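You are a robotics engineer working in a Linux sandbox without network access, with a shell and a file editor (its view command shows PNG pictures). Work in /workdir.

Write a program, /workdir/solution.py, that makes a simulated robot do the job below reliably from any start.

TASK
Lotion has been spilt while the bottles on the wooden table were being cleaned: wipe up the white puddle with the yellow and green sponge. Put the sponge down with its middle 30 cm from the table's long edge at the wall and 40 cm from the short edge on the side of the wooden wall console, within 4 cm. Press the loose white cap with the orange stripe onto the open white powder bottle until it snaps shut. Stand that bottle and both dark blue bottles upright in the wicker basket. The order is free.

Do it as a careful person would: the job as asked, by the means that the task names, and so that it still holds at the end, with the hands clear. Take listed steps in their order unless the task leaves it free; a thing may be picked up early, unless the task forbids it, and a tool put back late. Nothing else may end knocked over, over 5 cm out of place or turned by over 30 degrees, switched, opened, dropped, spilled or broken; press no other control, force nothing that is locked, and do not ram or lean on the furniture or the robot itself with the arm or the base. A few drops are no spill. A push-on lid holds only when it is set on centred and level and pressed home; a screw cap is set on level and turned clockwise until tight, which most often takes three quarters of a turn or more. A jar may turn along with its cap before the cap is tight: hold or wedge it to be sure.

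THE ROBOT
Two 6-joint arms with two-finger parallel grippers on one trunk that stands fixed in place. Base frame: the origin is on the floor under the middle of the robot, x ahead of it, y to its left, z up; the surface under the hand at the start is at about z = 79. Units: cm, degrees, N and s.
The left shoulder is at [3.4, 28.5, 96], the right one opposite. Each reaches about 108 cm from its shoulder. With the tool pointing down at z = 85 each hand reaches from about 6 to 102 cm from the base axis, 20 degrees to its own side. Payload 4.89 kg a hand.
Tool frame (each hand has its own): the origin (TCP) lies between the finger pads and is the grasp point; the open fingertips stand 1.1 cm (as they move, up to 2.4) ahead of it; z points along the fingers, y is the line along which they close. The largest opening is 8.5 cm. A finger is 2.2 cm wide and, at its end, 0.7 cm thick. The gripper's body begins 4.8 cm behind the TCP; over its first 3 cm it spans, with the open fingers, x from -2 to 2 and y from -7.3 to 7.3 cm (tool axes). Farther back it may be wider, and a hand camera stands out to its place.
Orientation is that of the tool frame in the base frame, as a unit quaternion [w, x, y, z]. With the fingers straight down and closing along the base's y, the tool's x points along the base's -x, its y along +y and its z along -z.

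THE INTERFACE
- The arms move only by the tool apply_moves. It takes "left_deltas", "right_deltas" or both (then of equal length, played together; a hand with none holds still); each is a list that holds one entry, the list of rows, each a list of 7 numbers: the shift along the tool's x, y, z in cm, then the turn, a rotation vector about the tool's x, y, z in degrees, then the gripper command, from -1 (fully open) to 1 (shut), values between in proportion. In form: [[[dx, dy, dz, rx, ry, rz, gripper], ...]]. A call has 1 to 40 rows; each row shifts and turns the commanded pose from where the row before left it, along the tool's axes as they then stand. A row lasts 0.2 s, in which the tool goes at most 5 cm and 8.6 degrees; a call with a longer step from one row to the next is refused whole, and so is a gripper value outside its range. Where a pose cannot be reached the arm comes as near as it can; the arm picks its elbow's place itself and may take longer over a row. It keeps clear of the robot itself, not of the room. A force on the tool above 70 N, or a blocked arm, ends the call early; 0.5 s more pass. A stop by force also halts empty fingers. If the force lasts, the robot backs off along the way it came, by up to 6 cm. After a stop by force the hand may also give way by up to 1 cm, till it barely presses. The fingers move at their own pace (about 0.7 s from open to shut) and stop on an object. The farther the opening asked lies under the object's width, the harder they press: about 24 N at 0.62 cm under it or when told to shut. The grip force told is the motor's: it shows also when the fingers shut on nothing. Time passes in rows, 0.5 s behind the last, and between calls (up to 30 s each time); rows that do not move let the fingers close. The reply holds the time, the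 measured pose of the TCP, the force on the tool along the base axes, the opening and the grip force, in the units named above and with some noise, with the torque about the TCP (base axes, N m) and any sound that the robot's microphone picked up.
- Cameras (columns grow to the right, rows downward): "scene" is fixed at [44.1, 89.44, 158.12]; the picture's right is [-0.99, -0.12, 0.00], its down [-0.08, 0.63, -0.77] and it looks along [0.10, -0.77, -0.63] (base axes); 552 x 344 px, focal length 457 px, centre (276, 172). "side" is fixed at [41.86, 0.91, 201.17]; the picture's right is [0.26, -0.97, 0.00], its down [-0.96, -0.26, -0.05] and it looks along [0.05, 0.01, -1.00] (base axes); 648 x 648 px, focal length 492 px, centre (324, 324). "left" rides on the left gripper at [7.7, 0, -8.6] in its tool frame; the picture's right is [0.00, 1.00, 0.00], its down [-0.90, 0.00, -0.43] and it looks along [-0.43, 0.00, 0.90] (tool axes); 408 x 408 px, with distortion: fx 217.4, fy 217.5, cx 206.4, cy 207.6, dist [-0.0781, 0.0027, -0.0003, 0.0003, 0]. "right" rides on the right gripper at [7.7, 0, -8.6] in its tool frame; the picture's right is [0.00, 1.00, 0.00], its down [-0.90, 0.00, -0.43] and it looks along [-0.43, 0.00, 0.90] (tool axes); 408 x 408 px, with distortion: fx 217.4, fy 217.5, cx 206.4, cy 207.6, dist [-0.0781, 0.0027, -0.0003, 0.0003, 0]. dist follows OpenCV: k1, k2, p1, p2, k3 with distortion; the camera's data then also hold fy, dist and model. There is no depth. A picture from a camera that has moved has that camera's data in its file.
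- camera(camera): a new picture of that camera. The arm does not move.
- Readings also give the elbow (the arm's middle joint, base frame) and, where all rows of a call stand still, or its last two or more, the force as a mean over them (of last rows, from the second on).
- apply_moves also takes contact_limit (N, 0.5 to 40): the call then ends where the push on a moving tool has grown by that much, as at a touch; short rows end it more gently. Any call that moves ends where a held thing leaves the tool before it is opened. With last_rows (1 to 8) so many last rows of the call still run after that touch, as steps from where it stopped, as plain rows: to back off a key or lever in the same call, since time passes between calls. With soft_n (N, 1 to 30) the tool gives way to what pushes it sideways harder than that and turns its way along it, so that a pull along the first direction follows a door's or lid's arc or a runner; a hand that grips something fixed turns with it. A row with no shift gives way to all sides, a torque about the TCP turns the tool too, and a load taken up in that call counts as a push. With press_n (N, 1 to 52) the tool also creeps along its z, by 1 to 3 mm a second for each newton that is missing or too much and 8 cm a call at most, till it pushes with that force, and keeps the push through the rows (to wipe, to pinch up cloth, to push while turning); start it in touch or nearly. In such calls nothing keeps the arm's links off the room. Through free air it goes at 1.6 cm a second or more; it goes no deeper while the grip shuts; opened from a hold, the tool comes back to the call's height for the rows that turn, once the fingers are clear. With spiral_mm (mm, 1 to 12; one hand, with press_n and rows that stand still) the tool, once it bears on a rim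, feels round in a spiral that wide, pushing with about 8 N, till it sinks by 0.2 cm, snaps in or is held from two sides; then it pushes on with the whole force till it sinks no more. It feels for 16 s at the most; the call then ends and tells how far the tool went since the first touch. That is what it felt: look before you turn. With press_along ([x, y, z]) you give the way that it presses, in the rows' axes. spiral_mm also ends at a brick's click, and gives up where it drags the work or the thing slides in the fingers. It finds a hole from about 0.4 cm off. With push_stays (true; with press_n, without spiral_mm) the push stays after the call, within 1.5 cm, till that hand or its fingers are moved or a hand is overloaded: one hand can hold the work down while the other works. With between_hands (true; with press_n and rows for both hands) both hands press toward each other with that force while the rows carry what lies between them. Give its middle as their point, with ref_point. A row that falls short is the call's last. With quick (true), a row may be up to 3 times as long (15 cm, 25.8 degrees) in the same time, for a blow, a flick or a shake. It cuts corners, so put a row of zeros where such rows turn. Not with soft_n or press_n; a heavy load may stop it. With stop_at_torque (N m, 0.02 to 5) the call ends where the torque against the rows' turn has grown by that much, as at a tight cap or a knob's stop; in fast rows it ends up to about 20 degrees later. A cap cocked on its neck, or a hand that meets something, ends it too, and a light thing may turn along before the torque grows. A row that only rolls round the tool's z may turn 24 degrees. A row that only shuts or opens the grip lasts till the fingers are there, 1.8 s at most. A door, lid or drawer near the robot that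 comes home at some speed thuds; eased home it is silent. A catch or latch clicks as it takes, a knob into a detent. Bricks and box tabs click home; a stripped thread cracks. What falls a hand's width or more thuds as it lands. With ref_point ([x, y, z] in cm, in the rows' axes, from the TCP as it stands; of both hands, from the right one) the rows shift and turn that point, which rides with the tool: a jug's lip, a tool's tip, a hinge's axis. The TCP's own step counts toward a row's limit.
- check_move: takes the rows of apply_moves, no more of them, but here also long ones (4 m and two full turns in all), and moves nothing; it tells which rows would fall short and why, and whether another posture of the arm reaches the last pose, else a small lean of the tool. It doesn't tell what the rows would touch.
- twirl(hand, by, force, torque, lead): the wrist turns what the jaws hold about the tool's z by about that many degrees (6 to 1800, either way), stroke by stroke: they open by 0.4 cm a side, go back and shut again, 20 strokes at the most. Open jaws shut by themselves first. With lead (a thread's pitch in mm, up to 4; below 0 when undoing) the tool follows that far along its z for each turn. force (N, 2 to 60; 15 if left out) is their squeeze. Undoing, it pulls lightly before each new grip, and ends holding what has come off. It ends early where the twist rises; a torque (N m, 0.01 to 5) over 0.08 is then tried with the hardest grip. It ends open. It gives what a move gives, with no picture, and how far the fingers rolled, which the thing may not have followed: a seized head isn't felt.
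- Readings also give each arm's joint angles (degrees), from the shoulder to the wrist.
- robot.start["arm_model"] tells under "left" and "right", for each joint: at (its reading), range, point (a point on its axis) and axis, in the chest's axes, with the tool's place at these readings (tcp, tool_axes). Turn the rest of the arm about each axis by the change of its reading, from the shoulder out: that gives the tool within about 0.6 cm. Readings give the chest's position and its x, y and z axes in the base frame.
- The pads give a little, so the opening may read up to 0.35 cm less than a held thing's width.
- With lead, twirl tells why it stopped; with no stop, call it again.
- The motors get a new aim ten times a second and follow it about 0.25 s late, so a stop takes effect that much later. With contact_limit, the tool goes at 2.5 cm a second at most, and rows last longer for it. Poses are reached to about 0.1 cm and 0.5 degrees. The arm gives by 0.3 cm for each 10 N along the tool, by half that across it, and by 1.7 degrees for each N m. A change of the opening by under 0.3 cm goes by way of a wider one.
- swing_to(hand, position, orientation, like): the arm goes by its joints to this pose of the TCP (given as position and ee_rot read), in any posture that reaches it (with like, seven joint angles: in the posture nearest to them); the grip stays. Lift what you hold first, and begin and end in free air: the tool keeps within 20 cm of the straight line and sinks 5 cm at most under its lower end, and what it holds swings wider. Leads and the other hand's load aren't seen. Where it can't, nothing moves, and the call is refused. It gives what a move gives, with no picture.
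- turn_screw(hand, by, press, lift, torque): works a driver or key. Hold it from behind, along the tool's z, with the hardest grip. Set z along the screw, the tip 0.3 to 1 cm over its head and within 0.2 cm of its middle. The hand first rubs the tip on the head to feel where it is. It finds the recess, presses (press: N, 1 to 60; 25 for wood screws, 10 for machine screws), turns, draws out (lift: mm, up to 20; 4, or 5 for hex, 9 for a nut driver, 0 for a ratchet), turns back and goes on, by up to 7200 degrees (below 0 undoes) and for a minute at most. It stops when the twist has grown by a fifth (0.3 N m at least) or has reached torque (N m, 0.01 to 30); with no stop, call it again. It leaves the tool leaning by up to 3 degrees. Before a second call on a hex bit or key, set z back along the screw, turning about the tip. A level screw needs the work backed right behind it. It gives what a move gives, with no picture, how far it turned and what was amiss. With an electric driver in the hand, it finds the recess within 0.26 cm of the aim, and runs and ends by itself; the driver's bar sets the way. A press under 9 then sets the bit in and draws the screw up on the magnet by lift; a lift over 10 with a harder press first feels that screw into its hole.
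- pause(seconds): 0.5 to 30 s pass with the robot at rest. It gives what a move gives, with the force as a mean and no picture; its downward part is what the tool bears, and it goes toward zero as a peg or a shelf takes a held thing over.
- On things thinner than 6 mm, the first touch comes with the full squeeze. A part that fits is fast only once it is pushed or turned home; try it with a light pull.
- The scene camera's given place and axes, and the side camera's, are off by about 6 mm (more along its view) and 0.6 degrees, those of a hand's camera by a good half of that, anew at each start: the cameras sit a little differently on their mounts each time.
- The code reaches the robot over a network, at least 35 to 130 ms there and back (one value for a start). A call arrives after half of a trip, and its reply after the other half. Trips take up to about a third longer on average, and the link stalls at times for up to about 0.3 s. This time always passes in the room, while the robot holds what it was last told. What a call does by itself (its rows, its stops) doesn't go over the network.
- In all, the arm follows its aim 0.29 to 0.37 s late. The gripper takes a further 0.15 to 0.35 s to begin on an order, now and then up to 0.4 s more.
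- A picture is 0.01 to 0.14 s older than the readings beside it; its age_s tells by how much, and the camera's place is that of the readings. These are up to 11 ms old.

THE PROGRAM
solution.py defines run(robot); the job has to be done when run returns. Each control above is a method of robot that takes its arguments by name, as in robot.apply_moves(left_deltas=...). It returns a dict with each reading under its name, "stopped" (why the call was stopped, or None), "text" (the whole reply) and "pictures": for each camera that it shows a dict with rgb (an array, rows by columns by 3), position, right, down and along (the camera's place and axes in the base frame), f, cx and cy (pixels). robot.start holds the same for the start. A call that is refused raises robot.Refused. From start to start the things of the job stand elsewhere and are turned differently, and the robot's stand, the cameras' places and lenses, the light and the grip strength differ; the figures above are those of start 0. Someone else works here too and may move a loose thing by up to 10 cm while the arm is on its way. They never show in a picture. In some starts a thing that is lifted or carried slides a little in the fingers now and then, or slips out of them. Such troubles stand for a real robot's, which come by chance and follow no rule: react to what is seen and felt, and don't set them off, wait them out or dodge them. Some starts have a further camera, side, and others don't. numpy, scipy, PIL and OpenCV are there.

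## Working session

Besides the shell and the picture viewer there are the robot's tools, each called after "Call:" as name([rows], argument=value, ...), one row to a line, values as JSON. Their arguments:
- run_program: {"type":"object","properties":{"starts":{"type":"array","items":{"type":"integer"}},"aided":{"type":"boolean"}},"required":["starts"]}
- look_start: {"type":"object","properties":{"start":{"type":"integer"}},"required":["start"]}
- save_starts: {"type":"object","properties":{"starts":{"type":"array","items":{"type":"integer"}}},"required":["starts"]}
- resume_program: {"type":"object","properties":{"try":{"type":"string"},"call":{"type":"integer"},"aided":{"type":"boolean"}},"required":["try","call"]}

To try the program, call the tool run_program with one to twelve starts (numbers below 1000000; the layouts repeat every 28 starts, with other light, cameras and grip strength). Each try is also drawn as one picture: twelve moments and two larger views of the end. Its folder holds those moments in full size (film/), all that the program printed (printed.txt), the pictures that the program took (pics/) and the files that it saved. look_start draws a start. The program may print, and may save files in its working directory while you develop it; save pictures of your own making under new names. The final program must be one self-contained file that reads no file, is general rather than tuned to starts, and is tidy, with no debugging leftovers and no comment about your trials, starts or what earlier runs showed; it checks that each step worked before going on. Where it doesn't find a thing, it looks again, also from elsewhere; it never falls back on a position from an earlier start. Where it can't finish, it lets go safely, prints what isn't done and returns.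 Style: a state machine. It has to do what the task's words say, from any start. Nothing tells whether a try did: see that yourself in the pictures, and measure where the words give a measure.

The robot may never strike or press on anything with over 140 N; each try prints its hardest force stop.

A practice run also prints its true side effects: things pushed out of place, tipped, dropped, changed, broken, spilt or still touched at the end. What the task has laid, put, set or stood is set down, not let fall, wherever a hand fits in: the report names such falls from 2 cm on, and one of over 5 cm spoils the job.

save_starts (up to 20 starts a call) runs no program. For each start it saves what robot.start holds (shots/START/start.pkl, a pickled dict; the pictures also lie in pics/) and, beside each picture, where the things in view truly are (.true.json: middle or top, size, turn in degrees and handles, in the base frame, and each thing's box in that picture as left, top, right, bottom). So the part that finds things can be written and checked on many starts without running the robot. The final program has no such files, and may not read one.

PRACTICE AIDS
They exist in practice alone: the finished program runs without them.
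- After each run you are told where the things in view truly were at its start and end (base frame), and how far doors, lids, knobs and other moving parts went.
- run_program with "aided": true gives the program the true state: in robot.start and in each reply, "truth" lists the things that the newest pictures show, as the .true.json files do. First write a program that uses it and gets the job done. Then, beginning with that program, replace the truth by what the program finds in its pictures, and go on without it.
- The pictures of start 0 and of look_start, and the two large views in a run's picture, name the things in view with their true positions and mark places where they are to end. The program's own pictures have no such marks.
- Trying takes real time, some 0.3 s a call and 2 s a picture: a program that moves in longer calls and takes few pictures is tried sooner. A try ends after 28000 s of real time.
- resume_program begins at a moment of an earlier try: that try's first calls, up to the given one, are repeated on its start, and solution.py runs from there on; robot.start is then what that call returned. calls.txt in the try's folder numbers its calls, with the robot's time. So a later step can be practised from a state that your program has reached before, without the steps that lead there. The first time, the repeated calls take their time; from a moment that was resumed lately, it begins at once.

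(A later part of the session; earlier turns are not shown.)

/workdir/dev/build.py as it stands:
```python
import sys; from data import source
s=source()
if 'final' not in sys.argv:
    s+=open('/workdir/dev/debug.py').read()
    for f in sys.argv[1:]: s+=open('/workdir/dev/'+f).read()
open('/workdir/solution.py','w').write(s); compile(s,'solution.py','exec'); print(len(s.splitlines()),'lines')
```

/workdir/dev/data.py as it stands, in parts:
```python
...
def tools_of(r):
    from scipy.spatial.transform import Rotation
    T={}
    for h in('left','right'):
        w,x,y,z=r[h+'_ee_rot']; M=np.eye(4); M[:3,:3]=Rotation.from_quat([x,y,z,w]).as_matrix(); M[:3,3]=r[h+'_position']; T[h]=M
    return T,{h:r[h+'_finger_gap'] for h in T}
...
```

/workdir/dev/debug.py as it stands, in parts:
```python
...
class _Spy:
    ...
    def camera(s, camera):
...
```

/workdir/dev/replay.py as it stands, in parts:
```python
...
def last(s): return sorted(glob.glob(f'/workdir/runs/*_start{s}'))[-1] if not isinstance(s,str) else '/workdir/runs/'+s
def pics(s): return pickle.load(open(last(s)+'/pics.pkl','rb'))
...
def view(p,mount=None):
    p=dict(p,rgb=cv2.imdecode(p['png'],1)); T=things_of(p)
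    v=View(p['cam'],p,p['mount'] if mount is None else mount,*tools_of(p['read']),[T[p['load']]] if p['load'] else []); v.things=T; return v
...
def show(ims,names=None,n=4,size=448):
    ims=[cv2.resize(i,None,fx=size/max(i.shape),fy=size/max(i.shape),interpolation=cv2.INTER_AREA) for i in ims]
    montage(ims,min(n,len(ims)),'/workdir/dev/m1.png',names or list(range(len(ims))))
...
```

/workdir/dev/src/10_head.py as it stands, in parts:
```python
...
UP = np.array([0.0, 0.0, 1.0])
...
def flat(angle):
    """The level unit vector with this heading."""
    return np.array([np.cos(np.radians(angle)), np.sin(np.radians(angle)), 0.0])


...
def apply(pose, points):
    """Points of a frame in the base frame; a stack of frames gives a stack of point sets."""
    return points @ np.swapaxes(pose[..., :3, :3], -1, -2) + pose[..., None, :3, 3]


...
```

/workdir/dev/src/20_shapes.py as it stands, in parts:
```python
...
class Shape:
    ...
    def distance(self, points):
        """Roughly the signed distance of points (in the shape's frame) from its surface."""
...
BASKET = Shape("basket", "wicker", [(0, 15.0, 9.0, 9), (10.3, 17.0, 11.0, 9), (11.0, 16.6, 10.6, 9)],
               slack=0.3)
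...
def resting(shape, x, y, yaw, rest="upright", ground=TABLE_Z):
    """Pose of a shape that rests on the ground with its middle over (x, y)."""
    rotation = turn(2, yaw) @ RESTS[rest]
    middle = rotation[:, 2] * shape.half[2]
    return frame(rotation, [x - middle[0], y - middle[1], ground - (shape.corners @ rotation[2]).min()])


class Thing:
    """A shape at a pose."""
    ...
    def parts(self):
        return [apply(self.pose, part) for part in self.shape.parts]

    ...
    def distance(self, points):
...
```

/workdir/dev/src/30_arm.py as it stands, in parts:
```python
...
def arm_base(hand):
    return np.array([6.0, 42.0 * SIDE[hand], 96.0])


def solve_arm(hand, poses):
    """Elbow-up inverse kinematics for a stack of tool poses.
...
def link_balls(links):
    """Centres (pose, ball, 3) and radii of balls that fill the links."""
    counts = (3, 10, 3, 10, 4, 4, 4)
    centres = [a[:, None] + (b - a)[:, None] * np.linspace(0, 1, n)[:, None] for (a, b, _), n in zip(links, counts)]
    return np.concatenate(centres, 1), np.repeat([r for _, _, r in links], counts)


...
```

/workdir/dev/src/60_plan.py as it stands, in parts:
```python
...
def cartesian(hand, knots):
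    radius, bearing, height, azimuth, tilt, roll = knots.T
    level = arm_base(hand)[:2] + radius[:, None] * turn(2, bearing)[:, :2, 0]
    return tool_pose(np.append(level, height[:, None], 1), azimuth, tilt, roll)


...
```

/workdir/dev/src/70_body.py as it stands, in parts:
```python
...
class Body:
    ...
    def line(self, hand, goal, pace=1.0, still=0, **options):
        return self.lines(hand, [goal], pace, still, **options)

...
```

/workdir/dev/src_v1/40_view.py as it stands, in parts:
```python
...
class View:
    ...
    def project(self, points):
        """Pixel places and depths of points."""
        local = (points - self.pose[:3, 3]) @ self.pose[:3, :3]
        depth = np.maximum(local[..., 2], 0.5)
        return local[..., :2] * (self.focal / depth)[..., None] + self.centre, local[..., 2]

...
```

View /workdir/dev/m1.png

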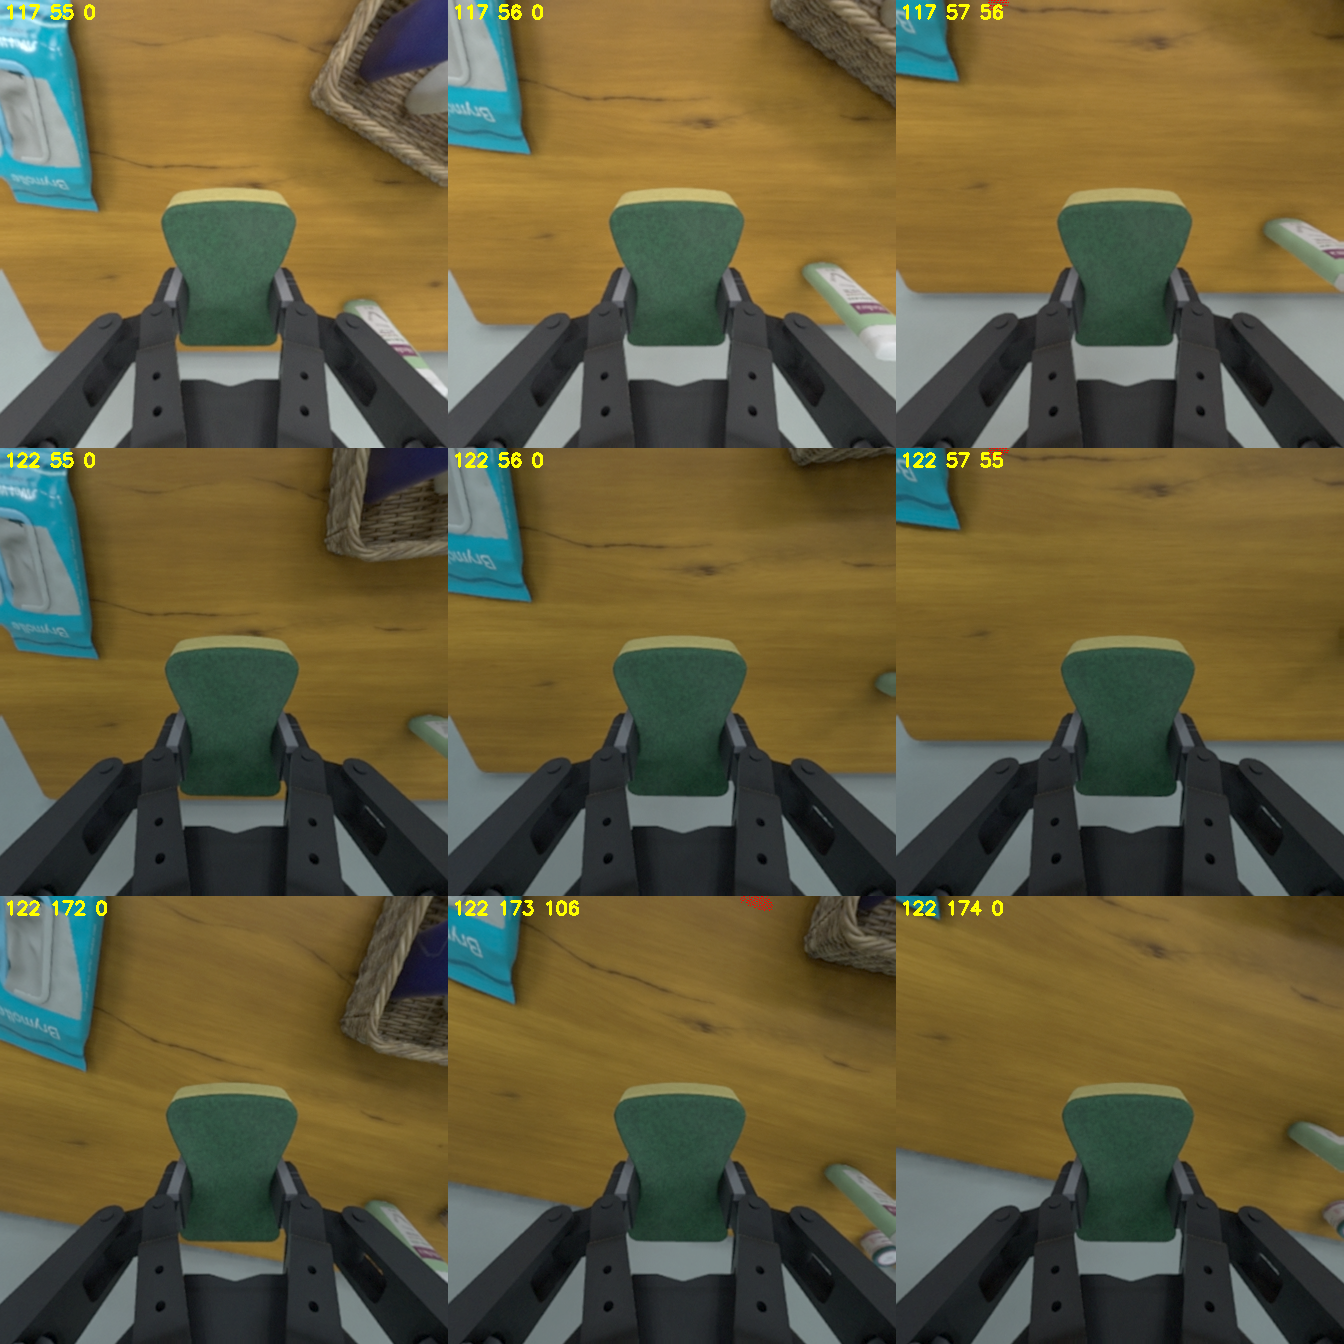

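```bash
cd /workdir/dev; cat > t_x.py <<'E'
from replay import *
P=pics(107); ims=[]
for i in (163,164,166,167):
    v=view(P[i]); im=(255*(v.rgb/255.)**0.7).astype(np.uint8)
    q=v.project(np.array([16,36,92.]))[0]; S=8; w=55
    x0,y0=int(np.clip(q[0]-w,0,v.size[1]-2*w)),int(np.clip(q[1]-w,0,v.size[0]-2*w))
    im=cv2.resize(im[y0:y0+2*w,x0:x0+2*w],None,fx=S,fy=S,interpolation=cv2.INTER_CUBIC)
    tools,gaps=tools_of(P[i]['read']); c,r=link_balls(solve_arm('left',tools['left'][None])[2])
    for k in range(4):
        px,d=v.project(c[0][k]); cv2.circle(im,tuple(((px-[x0,y0]+.5)*S).astype(int)),int(v.focal*r[k]/d*S),(255,0,0),1)
    for px in v.project(np.vstack(v.things['basket'].parts())[32:64])[0]: cv2.circle(im,tuple(((px-[x0,y0]+.5)*S).astype(int)),2,(0,255,0),-1)
    ims.append(im)
show(ims,n=2,size=660)
E
python t_x.py
```

```text
(no output)
```

View /workdir/dev/m1.png

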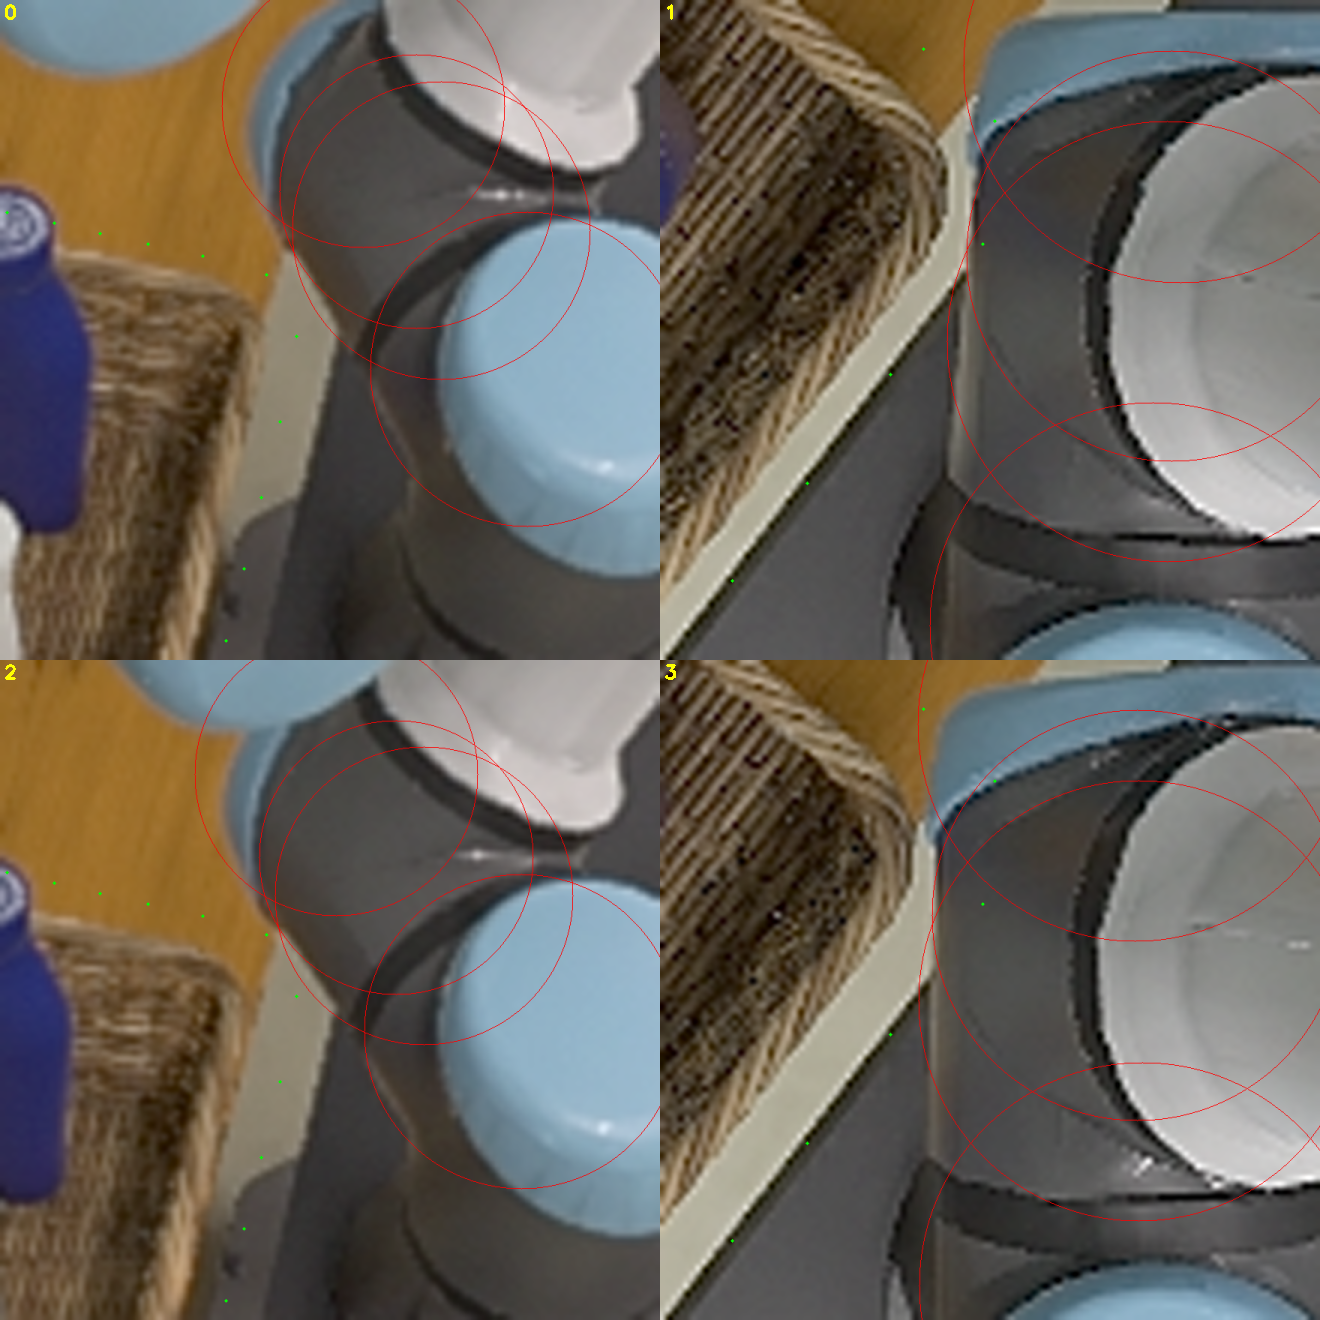

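```bash
cd /workdir/dev; cat > h_sh.py <<'E'

def HOOK(job):
    b=job.body; R=b.robot
    def pose(swing,lift):
        r=np.arange(25,100,0.5); z=np.full(len(r),125.0 if lift<40 else 112.0)
        bear=swing-np.degrees(np.arcsin(13.4/r))
        P=cartesian('left',np.stack([r,bear,z,0*r,0*r,0*r],1)); j,g,_=solve_arm('left',P)
        return P[np.argmin(np.abs(j[:,1]-lift)+1000*~g)]
    def basket():
        r=R.camera('side'); return [ (t['centre'],t['yaw']) for t in r['truth'] if 'basket' in t['name']]
    print(basket())
    for swing,lift in ((20,-20),(24,-20),(27,-20),(30,-20),(33,-20),(25,0),(33,0),(36,0),(39,0),(42,0),(30,25),(42,25),(45,25),(48,25),(51,25),(40,50),(51,50),(54,50),(57,50),(60,50),(45,-20),(57,-20),(60,-20),(63,-20)):
        b.line('left',pose(swing,lift),2.0,still=2)
        print(swing,lift,R.last['left_joint angles'][:2],basket())
E
python build.py h_sh.py
```

```text
1787 lines
```

Call:
run_program(starts=[107], aided=true)

```text
start 107: the program ran to its end; ended at 53 s after 49 calls; force stops 0; side effects: basket was pushed out of place; sponge was laid on the spill, not wiped over it; picture: runs/016_start107/film.png
truly, at the start (base frame, cm): sponge middle [36.2, -4.4, 80.6]; wooden table top [60.0, 10.0, 79.0], turned -90.0 degrees; powder bottle middle [71.9, 22.1, 86.3], turned 18.0 degrees; wicker basket middle [28.6, 48.3, 84.5], turned 90.0 degrees; lotion bottle middle [79.1, 11.0, 88.4], turned 70.0 degrees; lotion bottle middle [76.5, -2.2, 88.4], turned 65.0 degrees; bottle cap middle [76.5, -2.2, 97.5], turned 65.0 degrees; flip lid middle [83.5, 31.2, 96.9], turned to -0.0 degrees (shut 0.0, open 150.0); bottle cap middle [79.1, 11.0, 97.5], turned 70.0 degrees; nail brush middle [70.0, 42.0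, 80.7], turned -20.0 degrees; lotion bottle middle [83.5, 31.2, 87.7], turned -90.0 degrees; bottle cap middle [67.0, 7.0, 81.0], turned -90.0 degrees; wet wipe middle [45.1, -44.5, 82.6], its own corners [[39.1, -41.8, 81.6], [51.2, -43.2, 81.6], [51.6, -39.7, 82.7], [40.4, -40.7, 83.1]], 47% lying open
truly, at the end (base frame, cm): sponge middle [36.2, -4.4, 80.6]; wooden table top [60.0, 10.0, 79.0], turned -90.0 degrees; powder bottle middle [71.9, 22.1, 86.3], turned 18.0 degrees; wicker basket middle [33.4, 55.8, 84.5], turned 89.0 degrees; lotion bottle middle [79.1, 11.0, 88.4], turned 70.0 degrees; lotion bottle middle [76.5, -2.2, 88.4], turned 65.0 degrees; bottle cap middle [76.5, -2.2, 97.5], turned 65.0 degrees; bottle cap middle [79.1, 11.0, 97.5], turned 70.0 degrees; bottle cap middle [67.0, 7.0, 81.0], turned -90.0 degrees; wet wipe middle [45.1, -44.5, 82.6], its own corners [[39.1, -41.8, 81.6], [51.2, -43.2, 81.6], [51.6, -39.7, 82.7], [40.4, -40.7, 83.1]], 47% lying open
truly, parts that move: flip lid turns from 0 (shut) to 150 (open) degrees: -0 at the start, -0 to -0 on the way, -0 at the end
[([28.6, 48.3, 84.5], 90.0)]
20 -20 [-19.9, -20.1] [([28.6, 48.3, 84.5], 90.0)]
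24 -20 [-24.0, -20.2] [([28.6, 48.3, 84.5], 90.0)]
27 -20 [-26.9, -20.2] [([28.6, 48.3, 84.5], 90.0)]
30 -20 [-30.0, -20.2] [([28.7, 48.5, 84.5], 90.0)]
33 -20 [-33.0, -20.1] [([29.2, 49.1, 84.5], 91.0)]
25 0 [-25.0, -0.2] [([29.2, 49.1, 84.5], 91.0)]
33 0 [-33.0, -0.2] [([29.2, 49.1, 84.5], 91.0)]
36 0 [-35.9, -0.3] [([29.5, 49.6, 84.5], 91.0)]
39 0 [-39.0, -0.3] [([29.9, 50.2, 84.5], 91.0)]
42 0 [-42.1, -0.3] [([30.3, 50.9, 84.5], 92.0)]
30 25 [-30.1, 24.4] [([30.3, 50.9, 84.5], 92.0)]
42 25 [-42.1, 24.3] [([30.3, 50.9, 84.5], 92.0)]
45 25 [-45.0, 24.5] [([30.5, 51.2, 84.5], 92.0)]
48 25 [-48.0, 24.4] [([30.9, 51.9, 84.5], 92.0)]
51 25 [-51.0, 24.3] [([31.3, 52.6, 84.5], 92.0)]
40 50 [-40.1, 49.0] [([31.3, 52.6, 84.5], 92.0)]
51 50 [-51.0, 48.9] [([31.3, 52.6, 84.5], 92.0)]
54 50 [-54.1, 48.7] [([31.4, 52.8, 84.5], 92.0)]
57 50 [-57.1, 48.8] [([31.7, 53.6, 84.5], 92.0)]
60 50 [-60.1, 48.9] [([32.1, 54.3, 84.5], 92.0)]
45 -20 [-45.2, -20.2] [([32.1, 54.4, 84.5], 92.0)]
57 -20 [-57.1, -20.1] [([32.3, 54.6, 84.5], 91.0)]
60 -20 [-60.2, -20.1] [([32.8, 55.2, 84.5], 90.0)]
63 -20 [-63.2, -20.2] [([33.4, 55.8, 84.5], 89.0)]
calls 49 t 53.3 cpu 1
```

```bash
cd /workdir/dev; cat > t_x.py <<'E'
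from replay import *
D=[(30,-20,28.7,48.5,90),(33,-20,29.2,49.1,91),(36,0,29.5,49.6,91),(39,0,29.9,50.2,91),(42,0,30.3,50.9,92),(45,25,30.5,51.2,92),(48,25,30.9,51.9,92),(51,25,31.3,52.6,92),(54,50,31.4,52.8,92),(57,50,31.7,53.6,92),(60,50,32.1,54.3,92),(57,-20,32.3,54.6,91),(60,-20,32.8,55.2,90),(63,-20,33.4,55.8,89)]
for sw,lift,x,y,yaw in D:
    B=Thing(BASKET,resting(BASKET,x,y,yaw)); out=flat(sw); ac=np.cross(UP,out)
    t=np.linspace(0,22,45); pts=arm_base('left')-t[:,None]*ac; d=B.distance(pts)
    c=apply(B.pose,np.array([[-17,11,11.]]))[0]-arm_base('left')
    u=out*np.sin(np.radians(lift))+UP*np.cos(np.radians(lift))
    print(sw,lift,'axis dist %.2f at %.1f'%(d.min(),t[d.argmin()]),'| sharp corner: ahead %.1f along %.1f'%(c@out,-c@ac),'arm-axis %.1f normal %.1f'%(c@u,np.linalg.norm(c-(c@u)*u-(c@ac)*ac)))
E
python t_x.py
```

```text
30 -20 axis dist 8.92 at 13.5 | sharp corner: ahead 4.9 along 14.9 arm-axis -7.3 normal 2.5
33 -20 axis dist 9.03 at 14.0 | sharp corner: ahead 5.0 along 15.3 arm-axis -7.3 normal 2.6
36 0 axis dist 8.86 at 14.5 | sharp corner: ahead 4.7 along 15.3 arm-axis -6.0 normal 4.7
39 0 axis dist 8.81 at 14.5 | sharp corner: ahead 4.6 along 15.3 arm-axis -6.0 normal 4.6
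42 0 axis dist 8.86 at 15.0 | sharp corner: ahead 4.7 along 15.6 arm-axis -6.0 normal 4.7
45 25 axis dist 8.54 at 15.5 | sharp corner: ahead 4.2 along 15.7 arm-axis -3.7 normal 6.3
48 25 axis dist 8.51 at 16.0 | sharp corner: ahead 4.1 along 15.8 arm-axis -3.7 normal 6.3
51 25 axis dist 8.48 at 16.0 | sharp corner: ahead 4.1 along 15.8 arm-axis -3.7 normal 6.3
54 50 axis dist 8.04 at 16.5 | sharp corner: ahead 3.5 along 16.0 arm-axis -1.2 normal 6.8
57 50 axis dist 8.00 at 17.0 | sharp corner: ahead 3.5 along 16.0 arm-axis -1.2 normal 6.8
60 50 axis dist 7.95 at 17.5 | sharp corner: ahead 3.5 along 16.1 arm-axis -1.2 normal 6.8
57 -20 axis dist 8.80 at 16.5 | sharp corner: ahead 4.6 along 15.6 arm-axis -7.2 normal 2.3
60 -20 axis dist 8.72 at 17.0 | sharp corner: ahead 4.6 along 15.6 arm-axis -7.2 normal 2.3
63 -20 axis dist 8.66 at 17.5 | sharp corner: ahead 4.6 along 15.7 arm-axis -7.2 normal 2.3
```

```bash
cd /workdir/dev; cat > t_x.py <<'E'
from replay import *
P=pics('015_start107'); ims=[]; names=[]
def crop(v,pt,r=6,S=224):
    q,d=v.project(pt); w=v.focal*r/d
    M=np.array([[S/2/w,0,S/2-q[0]*S/2/w],[0,S/2/w,S/2-q[1]*S/2/w]])
    im=(255*(v.rgb/255.)**0.8).astype(np.uint8)
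    return cv2.warpAffine(im,M,(S,S),flags=cv2.INTER_CUBIC)
for i in list(range(13))+list(range(175,195)):
    v=view(P[i]); pt=np.array([67,7,81.]) if i<20 else (v.things['cap'].middle if i<182 else np.array([63,7.2,81.]))
    q,d=v.project(pt)
    if d>0 and 0<q[0]<v.size[1] and 0<q[1]<v.size[0]: ims.append(crop(v,pt)); names.append(f'{i}{v.name}')
show(ims,names,6,224)
E
python t_x.py
```

```text
(no output)
```

View /workdir/dev/m1.png

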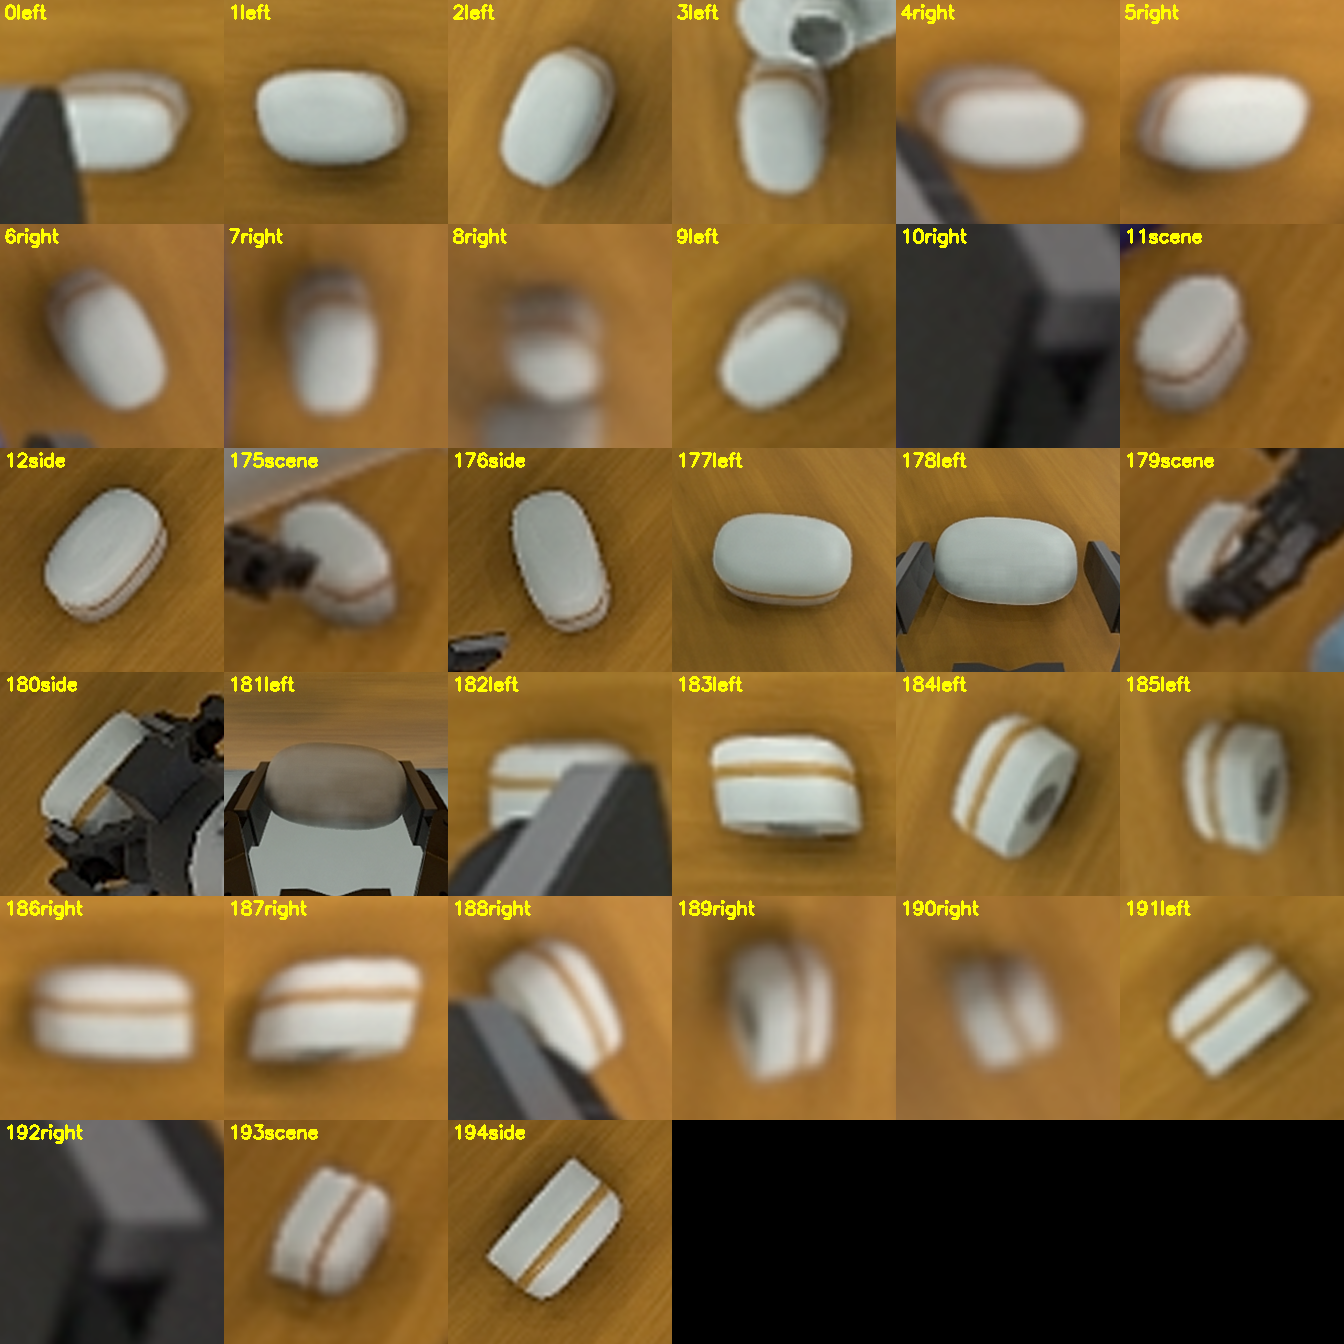

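```bash
cd /workdir; for d in runs/013_start108 runs/015_start108; do echo "### $d"; grep -nE "^(==|!!|   plan|    load)|thud|pop" $d/log.txt | cut -c1-150; done; echo; grep -l "left the fingers" runs/*/log.txt; sed -n 40,100p runs/015_start108/log.txt | grep -v pic | cut -c1-140
```

```text
### runs/013_start108
1:== survey 
### runs/015_start108
1:== survey 
40:   plan powder bottle put right 0.0 [26.0, -0.0, 0.0] 4.1
41:== take powder bottle
52:== put powder bottle
58:    load Rating(share=np.float64(0.8653846153846154), count=99)
69:   plan cap cap left 0.1 [-89.0, -0.0, 0.0] 4.1
70:== take cap
83:== cap cap
89:    load Rating(share=np.float64(0.8444444444444444), count=40)
102:   plan blue bottle put right 0.0 [-31.0, -0.0, 0.0] 4.1
103:== take blue bottle
115:== put blue bottle
121:    load Rating(share=np.float64(0.8543689320388349), count=98)
132:   plan other blue bottle put right 0.0 [-25.0, -0.0, 0.0] 4.1
133:== take other blue bottle
144:== put other blue bottle
150:    load Rating(share=np.float64(0.918918918918919), count=106)
161:   plan sponge wipe right 0.2 [74.0, -0.0, 0.0] 6.4
162:== take sponge
173:== wipe sponge
192:    load Rating(share=np.float64(0.8), count=50)
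203:== survey 

runs/012_start107/log.txt
   plan powder bottle put right 0.0 [26.0, -0.0, 0.0] 4.1
== take powder bottle
31 62.1 r 1 [38.02, -70.02, 121.99] F [-0.05, 0.04, -0.1] gap 6.91 0.1   
32 68.5 r 28 [78.76, -3.86, 98.18] F [-0.2, -0.2, 0.1] gap 6.91 0.1   
    powder bottle [78.7, -3.8, 86.4] yaw -154 lean 0.0 err [-0.04, 0.06, 0.05] yaw 0 truetilt 0
36 70.0 r 2 [78.75, -3.88, 96.82] F [0.2, 0.5, -0.1] gap 6.91 0.1   
37 73.4 r 13 [78.66, -3.79, 91.17] F [0.3, -0.7, -0.4] gap 6.91 0.0 {'contact_limit': 6}  
39 75.7 r 1 [78.66, -3.8, 91.18] F [0.15, 0.05, 0.17] gap 4.01 34.8   
== put powder bottle
40 77.5 r 5 [78.67, -3.85, 94.18] F [0.8, 0.1, -1.6] gap 4.01 35.3   
41 83.4 r 25 [35.72, 9.63, 104.69] F [-0.3, -0.2, -1.7] gap 4.01 34.9   
    load Rating(share=np.float64(0.8653846153846154), count=99)
    powder bottle [35.7, 9.6, 99.8] yaw -147 lean 0.7 err [0.03, 0.04, -0.14] yaw 0 truetilt 0
45 84.7 r 1 [35.63, 9.58, 104.72] F [-0.2, -0.9, -1.0] gap 4.01 34.8   
46 90.9 r 30 [35.72, 9.69, 91.96] F [-0.1, -0.1, -1.5] gap 4.01 34.8 {'contact_limit': 3.5} stopped in row 28 (right hand): the force on the
47 92.2 r 1 [35.72, 9.7, 91.98] F [-0.1, 0.09, -0.58] gap 6.82 0.1   
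48 93.6 r 3 [35.72, 9.7, 91.98] F [-0.06, 0.25, -0.17] gap 6.82 0.0   
49 95.9 r 8 [35.69, 9.6, 98.97] F [-0.2, -0.4, 0.7] gap 6.82 0.0   
    powder bottle [35.7, 9.7, 87.1] yaw -147 lean 0.0 err [0.04, -0.0, 0.05] yaw -0 truetilt 0
   plan cap cap left 0.1 [-89.0, -0.0, 0.0] 4.1
== take cap
53 102.6 r 27 [38.14, -69.98, 121.93] F [-0.1, -0.4, 0.3] gap 6.82 0.0   
54 103.9 l 1 [38.03, 69.98, 122.06] F [0.05, 0.05, -0.13] gap 6.92 0.0   
55 110.1 l 27 [67.16, 6.93, 89.3] F [-1.5, 1.0, 0.1] gap 6.92 0.0   
    cap [67.0, 7.0, 81.0] yaw 90 lean 0.0 err [-0.02, 0.02, 0.05] yaw -0 truetilt 0
59 111.6 l 2 [67.17, 6.95, 88.0] F [-0.1, 0.9, 0.0] gap 6.92 0.0   
60 114.9 l 13 [67.22, 6.97, 82.38] F [-0.1, 0.2, -0.7] gap 6.92 0.1 {'contact_limit': 6}  
61 116.1 l 2 [67.0, 7.01, 82.26] F [-1.0, 0.0, 0.4] gap 6.92 0.0   
63 117.7 l 1 [66.99, 7.0, 82.26] F [0.33, 0.02, 0.1] gap 4.07 34.5   
== cap cap
64 119.5 l 5 [66.97, 7.1, 85.23] F [0.1, 0.4, -0.4] gap 4.07 34.8   
65 126.4 l 30 [40.99, 12.93, 101.25] F [0.6, 0.5, -0.7] gap 4.04 34.7   
    load Rating(share=np.float64(0.8444444444444444), count=40)
    cap [41.0, 12.9, 100.5] yaw -147 lean 1.2 err [0.03, 0.03, -0.07] yaw -0 truetilt 0
    powder bottle [35.8, 9.6, 87.1] yaw -147 lean 0.0 err [0.08, -0.05, 0.05] yaw -0 truetilt 0
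69 128.7 l 6 [35.87, 9.56, 98.76] F [0.2, 0.6, -0.4] gap 4.04 34.9   
70 129.7 l 1 [35.86, 9.55, 98.1] F [0.3, -0.1, 0.2] gap 4.04 34.6   
71 130.8 l 2 [35.75, 9.62, 98.04] F [-0.7, -0.1, 0.3] gap 4.04 35.0   
72 131.9 l 2 [35.74, 9.62, 97.91] F [0.2, 0.2, -0.6] gap 4.04 34.7   
73 133.1 l 2 [35.74, 9.62, 97.92] F [0.4, 0.2, -0.1] gap 4.04 35.0   
74 136.2 l 14 [35.75, 9.65, 95.64] F [0.1, 0.2, 1.9] gap 4.04 34.8 {'contact_limit': 5} stopped in row 13 (left hand): the force on the tool
75 139.4 l 12 [35.76, 9.63, 95.48] F [-1.25, 0.34, 16.09] gap 4.04 34.9 {'press_n': 18, 'press_along': [0.0030635772263427653, -0.0032575504
76 141.3 l 1 [35.75, 9.63, 95.49] F [0.09, 0.05, 0.22] gap 6.79 0.0   
77 142.7 l 3 [35.75, 9.63, 95.49] F [0.13, -0.17, 0.18] gap 6.79 0.0   
```

```bash
cd /workdir; grep -n -B8 -A3 "left the fingers" runs/012_start107/log.txt | grep -v " pic " | cut -c1-220; head -c 2500 runs/013_start108/printed.txt; ls runs/013_start108; grep -v " pic " runs/013_start108/log.txt | awk '{print $1,$2,$3,$4,$7,$11,$13,$14,$15,$16,$17,$18,$19,$20,$21,$22,$23,$24,$25}' | sed -n 28,120p | awk '$8>10' | cut -c1-140 | head -50
```

```text
68-    cap [67.0, 6.9, 81.0] yaw 90 lean 0.0 err [0.0, -0.14, 0.05] yaw -0 truetilt 0
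69-50 88.6 l 2 [66.99, 6.8, 87.75] F [-0.1, -0.4, 0.6] gap 8.5 0.0   
70-51 92.0 l 13 [66.91, 6.8, 82.16] F [0.2, -0.2, -0.2] gap 8.5 0.1 {'contact_limit': 6}  
72-53 94.7 l 1 [66.92, 6.8, 82.19] F [-0.18, 0.13, 1.1] gap 4.09 31.8   
73-== cap cap
74-54 96.5 l 5 [66.95, 6.81, 85.12] F [0.1, -0.4, 0.2] gap 4.09 31.5   
75-55 100.0 l 23 [57.74, 41.02, 93.81] F [0.8, -0.5, 0.5] gap 0.0 25.9  stopped in row 15 (left hand): the held thing left the tool; the commanded pose is now the measured one 
76:!! cap the cap left the fingers
77-== recover cap
78-== survey cap
79-56 102.0 l 1 [57.81, 40.8, 93.78] F [-0.02, 0.04, -0.13] gap 8.48 0.0   
11.3 0 g 3.98 3.98 F 34.2 gap 6.61 fz 0.1
12.0 0 g 4.01 4.01 F 35.2 gap 6.59 fz 0.1
10.6 0 g 3.92 3.92 F 34.9 gap 6.56 fz 0.1
11.3 3.65 g 4.0 4.0 F 17.2 gap 6.64 fz -0.3
12.0 3.7 g 4.0 4.0 F 13.5 gap 6.62 fz -0.1
12.6 0 g 4.02 4.02 F 34.5 gap 6.64 fz -0.1
11.3 0 g 4.0 4.0 F 34.4 gap 6.59 fz 0.0
12.0 0 g 3.99 3.99 F 34.1 gap 6.58 fz -0.1
10.6 0 g 3.88 3.88 F 34.6 gap 6.6 fz -0.1
11.3 3.65 g 3.91 3.91 F 10.8 gap 6.7 fz -0.3
12.0 3.7 g 4.02 4.02 F 13.2 gap 6.63 fz 0.1
12.6 0 g 3.98 3.98 F 34.2 gap 6.6 fz 0.0
11.3 0 g 3.87 3.87 F 34.8 gap 6.65 fz -0.2
12.0 0 g 4.02 2.47 F 34.5 gap 7.1 fz 3.6
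10.6 0 g 7.58 5.19 F 17.4 gap 7.18 fz 17.3
11.3 3.65 g 3.96 3.96 F 13.2 gap 6.62 fz -1.8 STUCK push 2.4 then -1.76 wide -0.11
12.0 3.7 g 4.02 4.02 F 13.5 gap 6.63 fz 0.2
12.6 0 g 3.97 3.97 F 34.2 gap 6.63 fz 0.2
11.3 0 g 3.9 3.9 F 34.4 gap 6.64 fz 0.0
12.0 0 g 4.01 4.01 F 35.3 gap 6.59 fz 0.0
10.6 0 g 3.9 3.9 F 35.1 gap 6.61 fz -0.1
11.3 3.65 g 3.95 3.95 F 12.2 gap 6.59 fz 0.1
12.0 3.7 g 4.0 3.7 F 12.6 gap 6.59 fz 0.1
12.6 0 g 3.99 3.99 F 34.2 gap 6.63 fz -0.0
calls 273 t 413.8 cpu 8
calls.txt
film
film.png
log.txt
pics
pics.pkl
printed.txt
solution.py
31 64.8 r 15 90.29] -3.3] 3.98 33.9           
powder bottle [78.6, -3.8, -154 [-0.09, 0.05] yaw 0 truetilt 0        
powder bottle [78.6, -3.8, -154 [-0.1, 0.05] yaw 0 truetilt 0        
40 75.5 r 1 90.96] 0.12] 4.01 35.2           
41 79.2 r 15 90.96] -0.9] 4.01 35.1           
powder bottle [78.6, -3.7, -154 [-0.06, 0.05] yaw 0 truetilt 0        
powder bottle [78.6, -3.7, -154 [-0.06, 0.05] yaw 0 truetilt 0        
50 89.2 r 1 89.54] 0.26] 3.92 34.9           
51 93.0 r 15 89.58] -1.8] 3.92 34.7           
powder bottle [78.6, -3.7, -154 [-0.11, 0.05] yaw -0 truetilt 0        
powder bottle [78.6, -3.7, -154 [-0.11, 0.05] yaw -0 truetilt 0        
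60 103.0 r 1 90.27] 0.04] 4.0 17.2           
61 106.7 r 15 90.3] -2.0] 4.0 16.6           
powder bottle [78.5, -3.7, -154 [-0.06, 0.05] yaw -0 truetilt 0        
powder bottle [78.5, -3.7, -154 [-0.06, 0.05] yaw -0 truetilt 0        
70 117.0 r 1 90.96] 0.05] 4.0 13.5           
71 120.7 r 15 90.95] -1.4] 4.0 13.8           
powder bottle [78.4, -3.7, -154 [-0.08, 0.05] yaw 1 truetilt 0        
powder bottle [78.4, -3.7, -154 [-0.09, 0.05] yaw 1 truetilt 0        
80 130.7 r 1 91.52] 0.08] 4.02 34.5           
81 134.4 r 15 91.52] -0.7] 4.02 34.3           
powder bottle [78.4, -3.6, -154 [-0.14, 0.05] yaw -0 truetilt 0        
powder bottle [78.4, -3.6, -154 [-0.14, 0.05] yaw -0 truetilt 0        
90 145.1 r 1 90.26] 0.02] 4.0 34.4           
91 148.9 r 15 90.26] -0.4] 4.0 33.7           
powder bottle [78.4, -3.6, -154 [-0.1, 0.05] yaw 0 truetilt 0        
powder bottle [78.4, -3.6, -154 [-0.1, 0.05] yaw 0 truetilt 0        
100 159.5 r 1 90.9] 0.25] 3.99 34.1           
101 163.3 r 15 90.91] -1.9] 3.99 34.9           
powder bottle [78.4, -3.5, -154 [-0.09, 0.05] yaw 1 truetilt 0        
powder bottle [78.4, -3.5, -154 [-0.09, 0.05] yaw 1 truetilt 0        
110 174.3 r 1 89.48] 0.13] 3.88 34.6           
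111 178.0 r 15 89.52] -1.0] 3.88 34.5           
powder bottle [78.3, -3.5, -154 [-0.08, 0.05] yaw -0 truetilt 0        
powder bottle [78.3, -3.5, -154 [-0.08, 0.05] yaw -0 truetilt 0        
120 188.2 r 1 90.16] -0.26] 3.91 10.8           
121 192.0 r 15 90.19] -1.1] 3.91 10.9           
```

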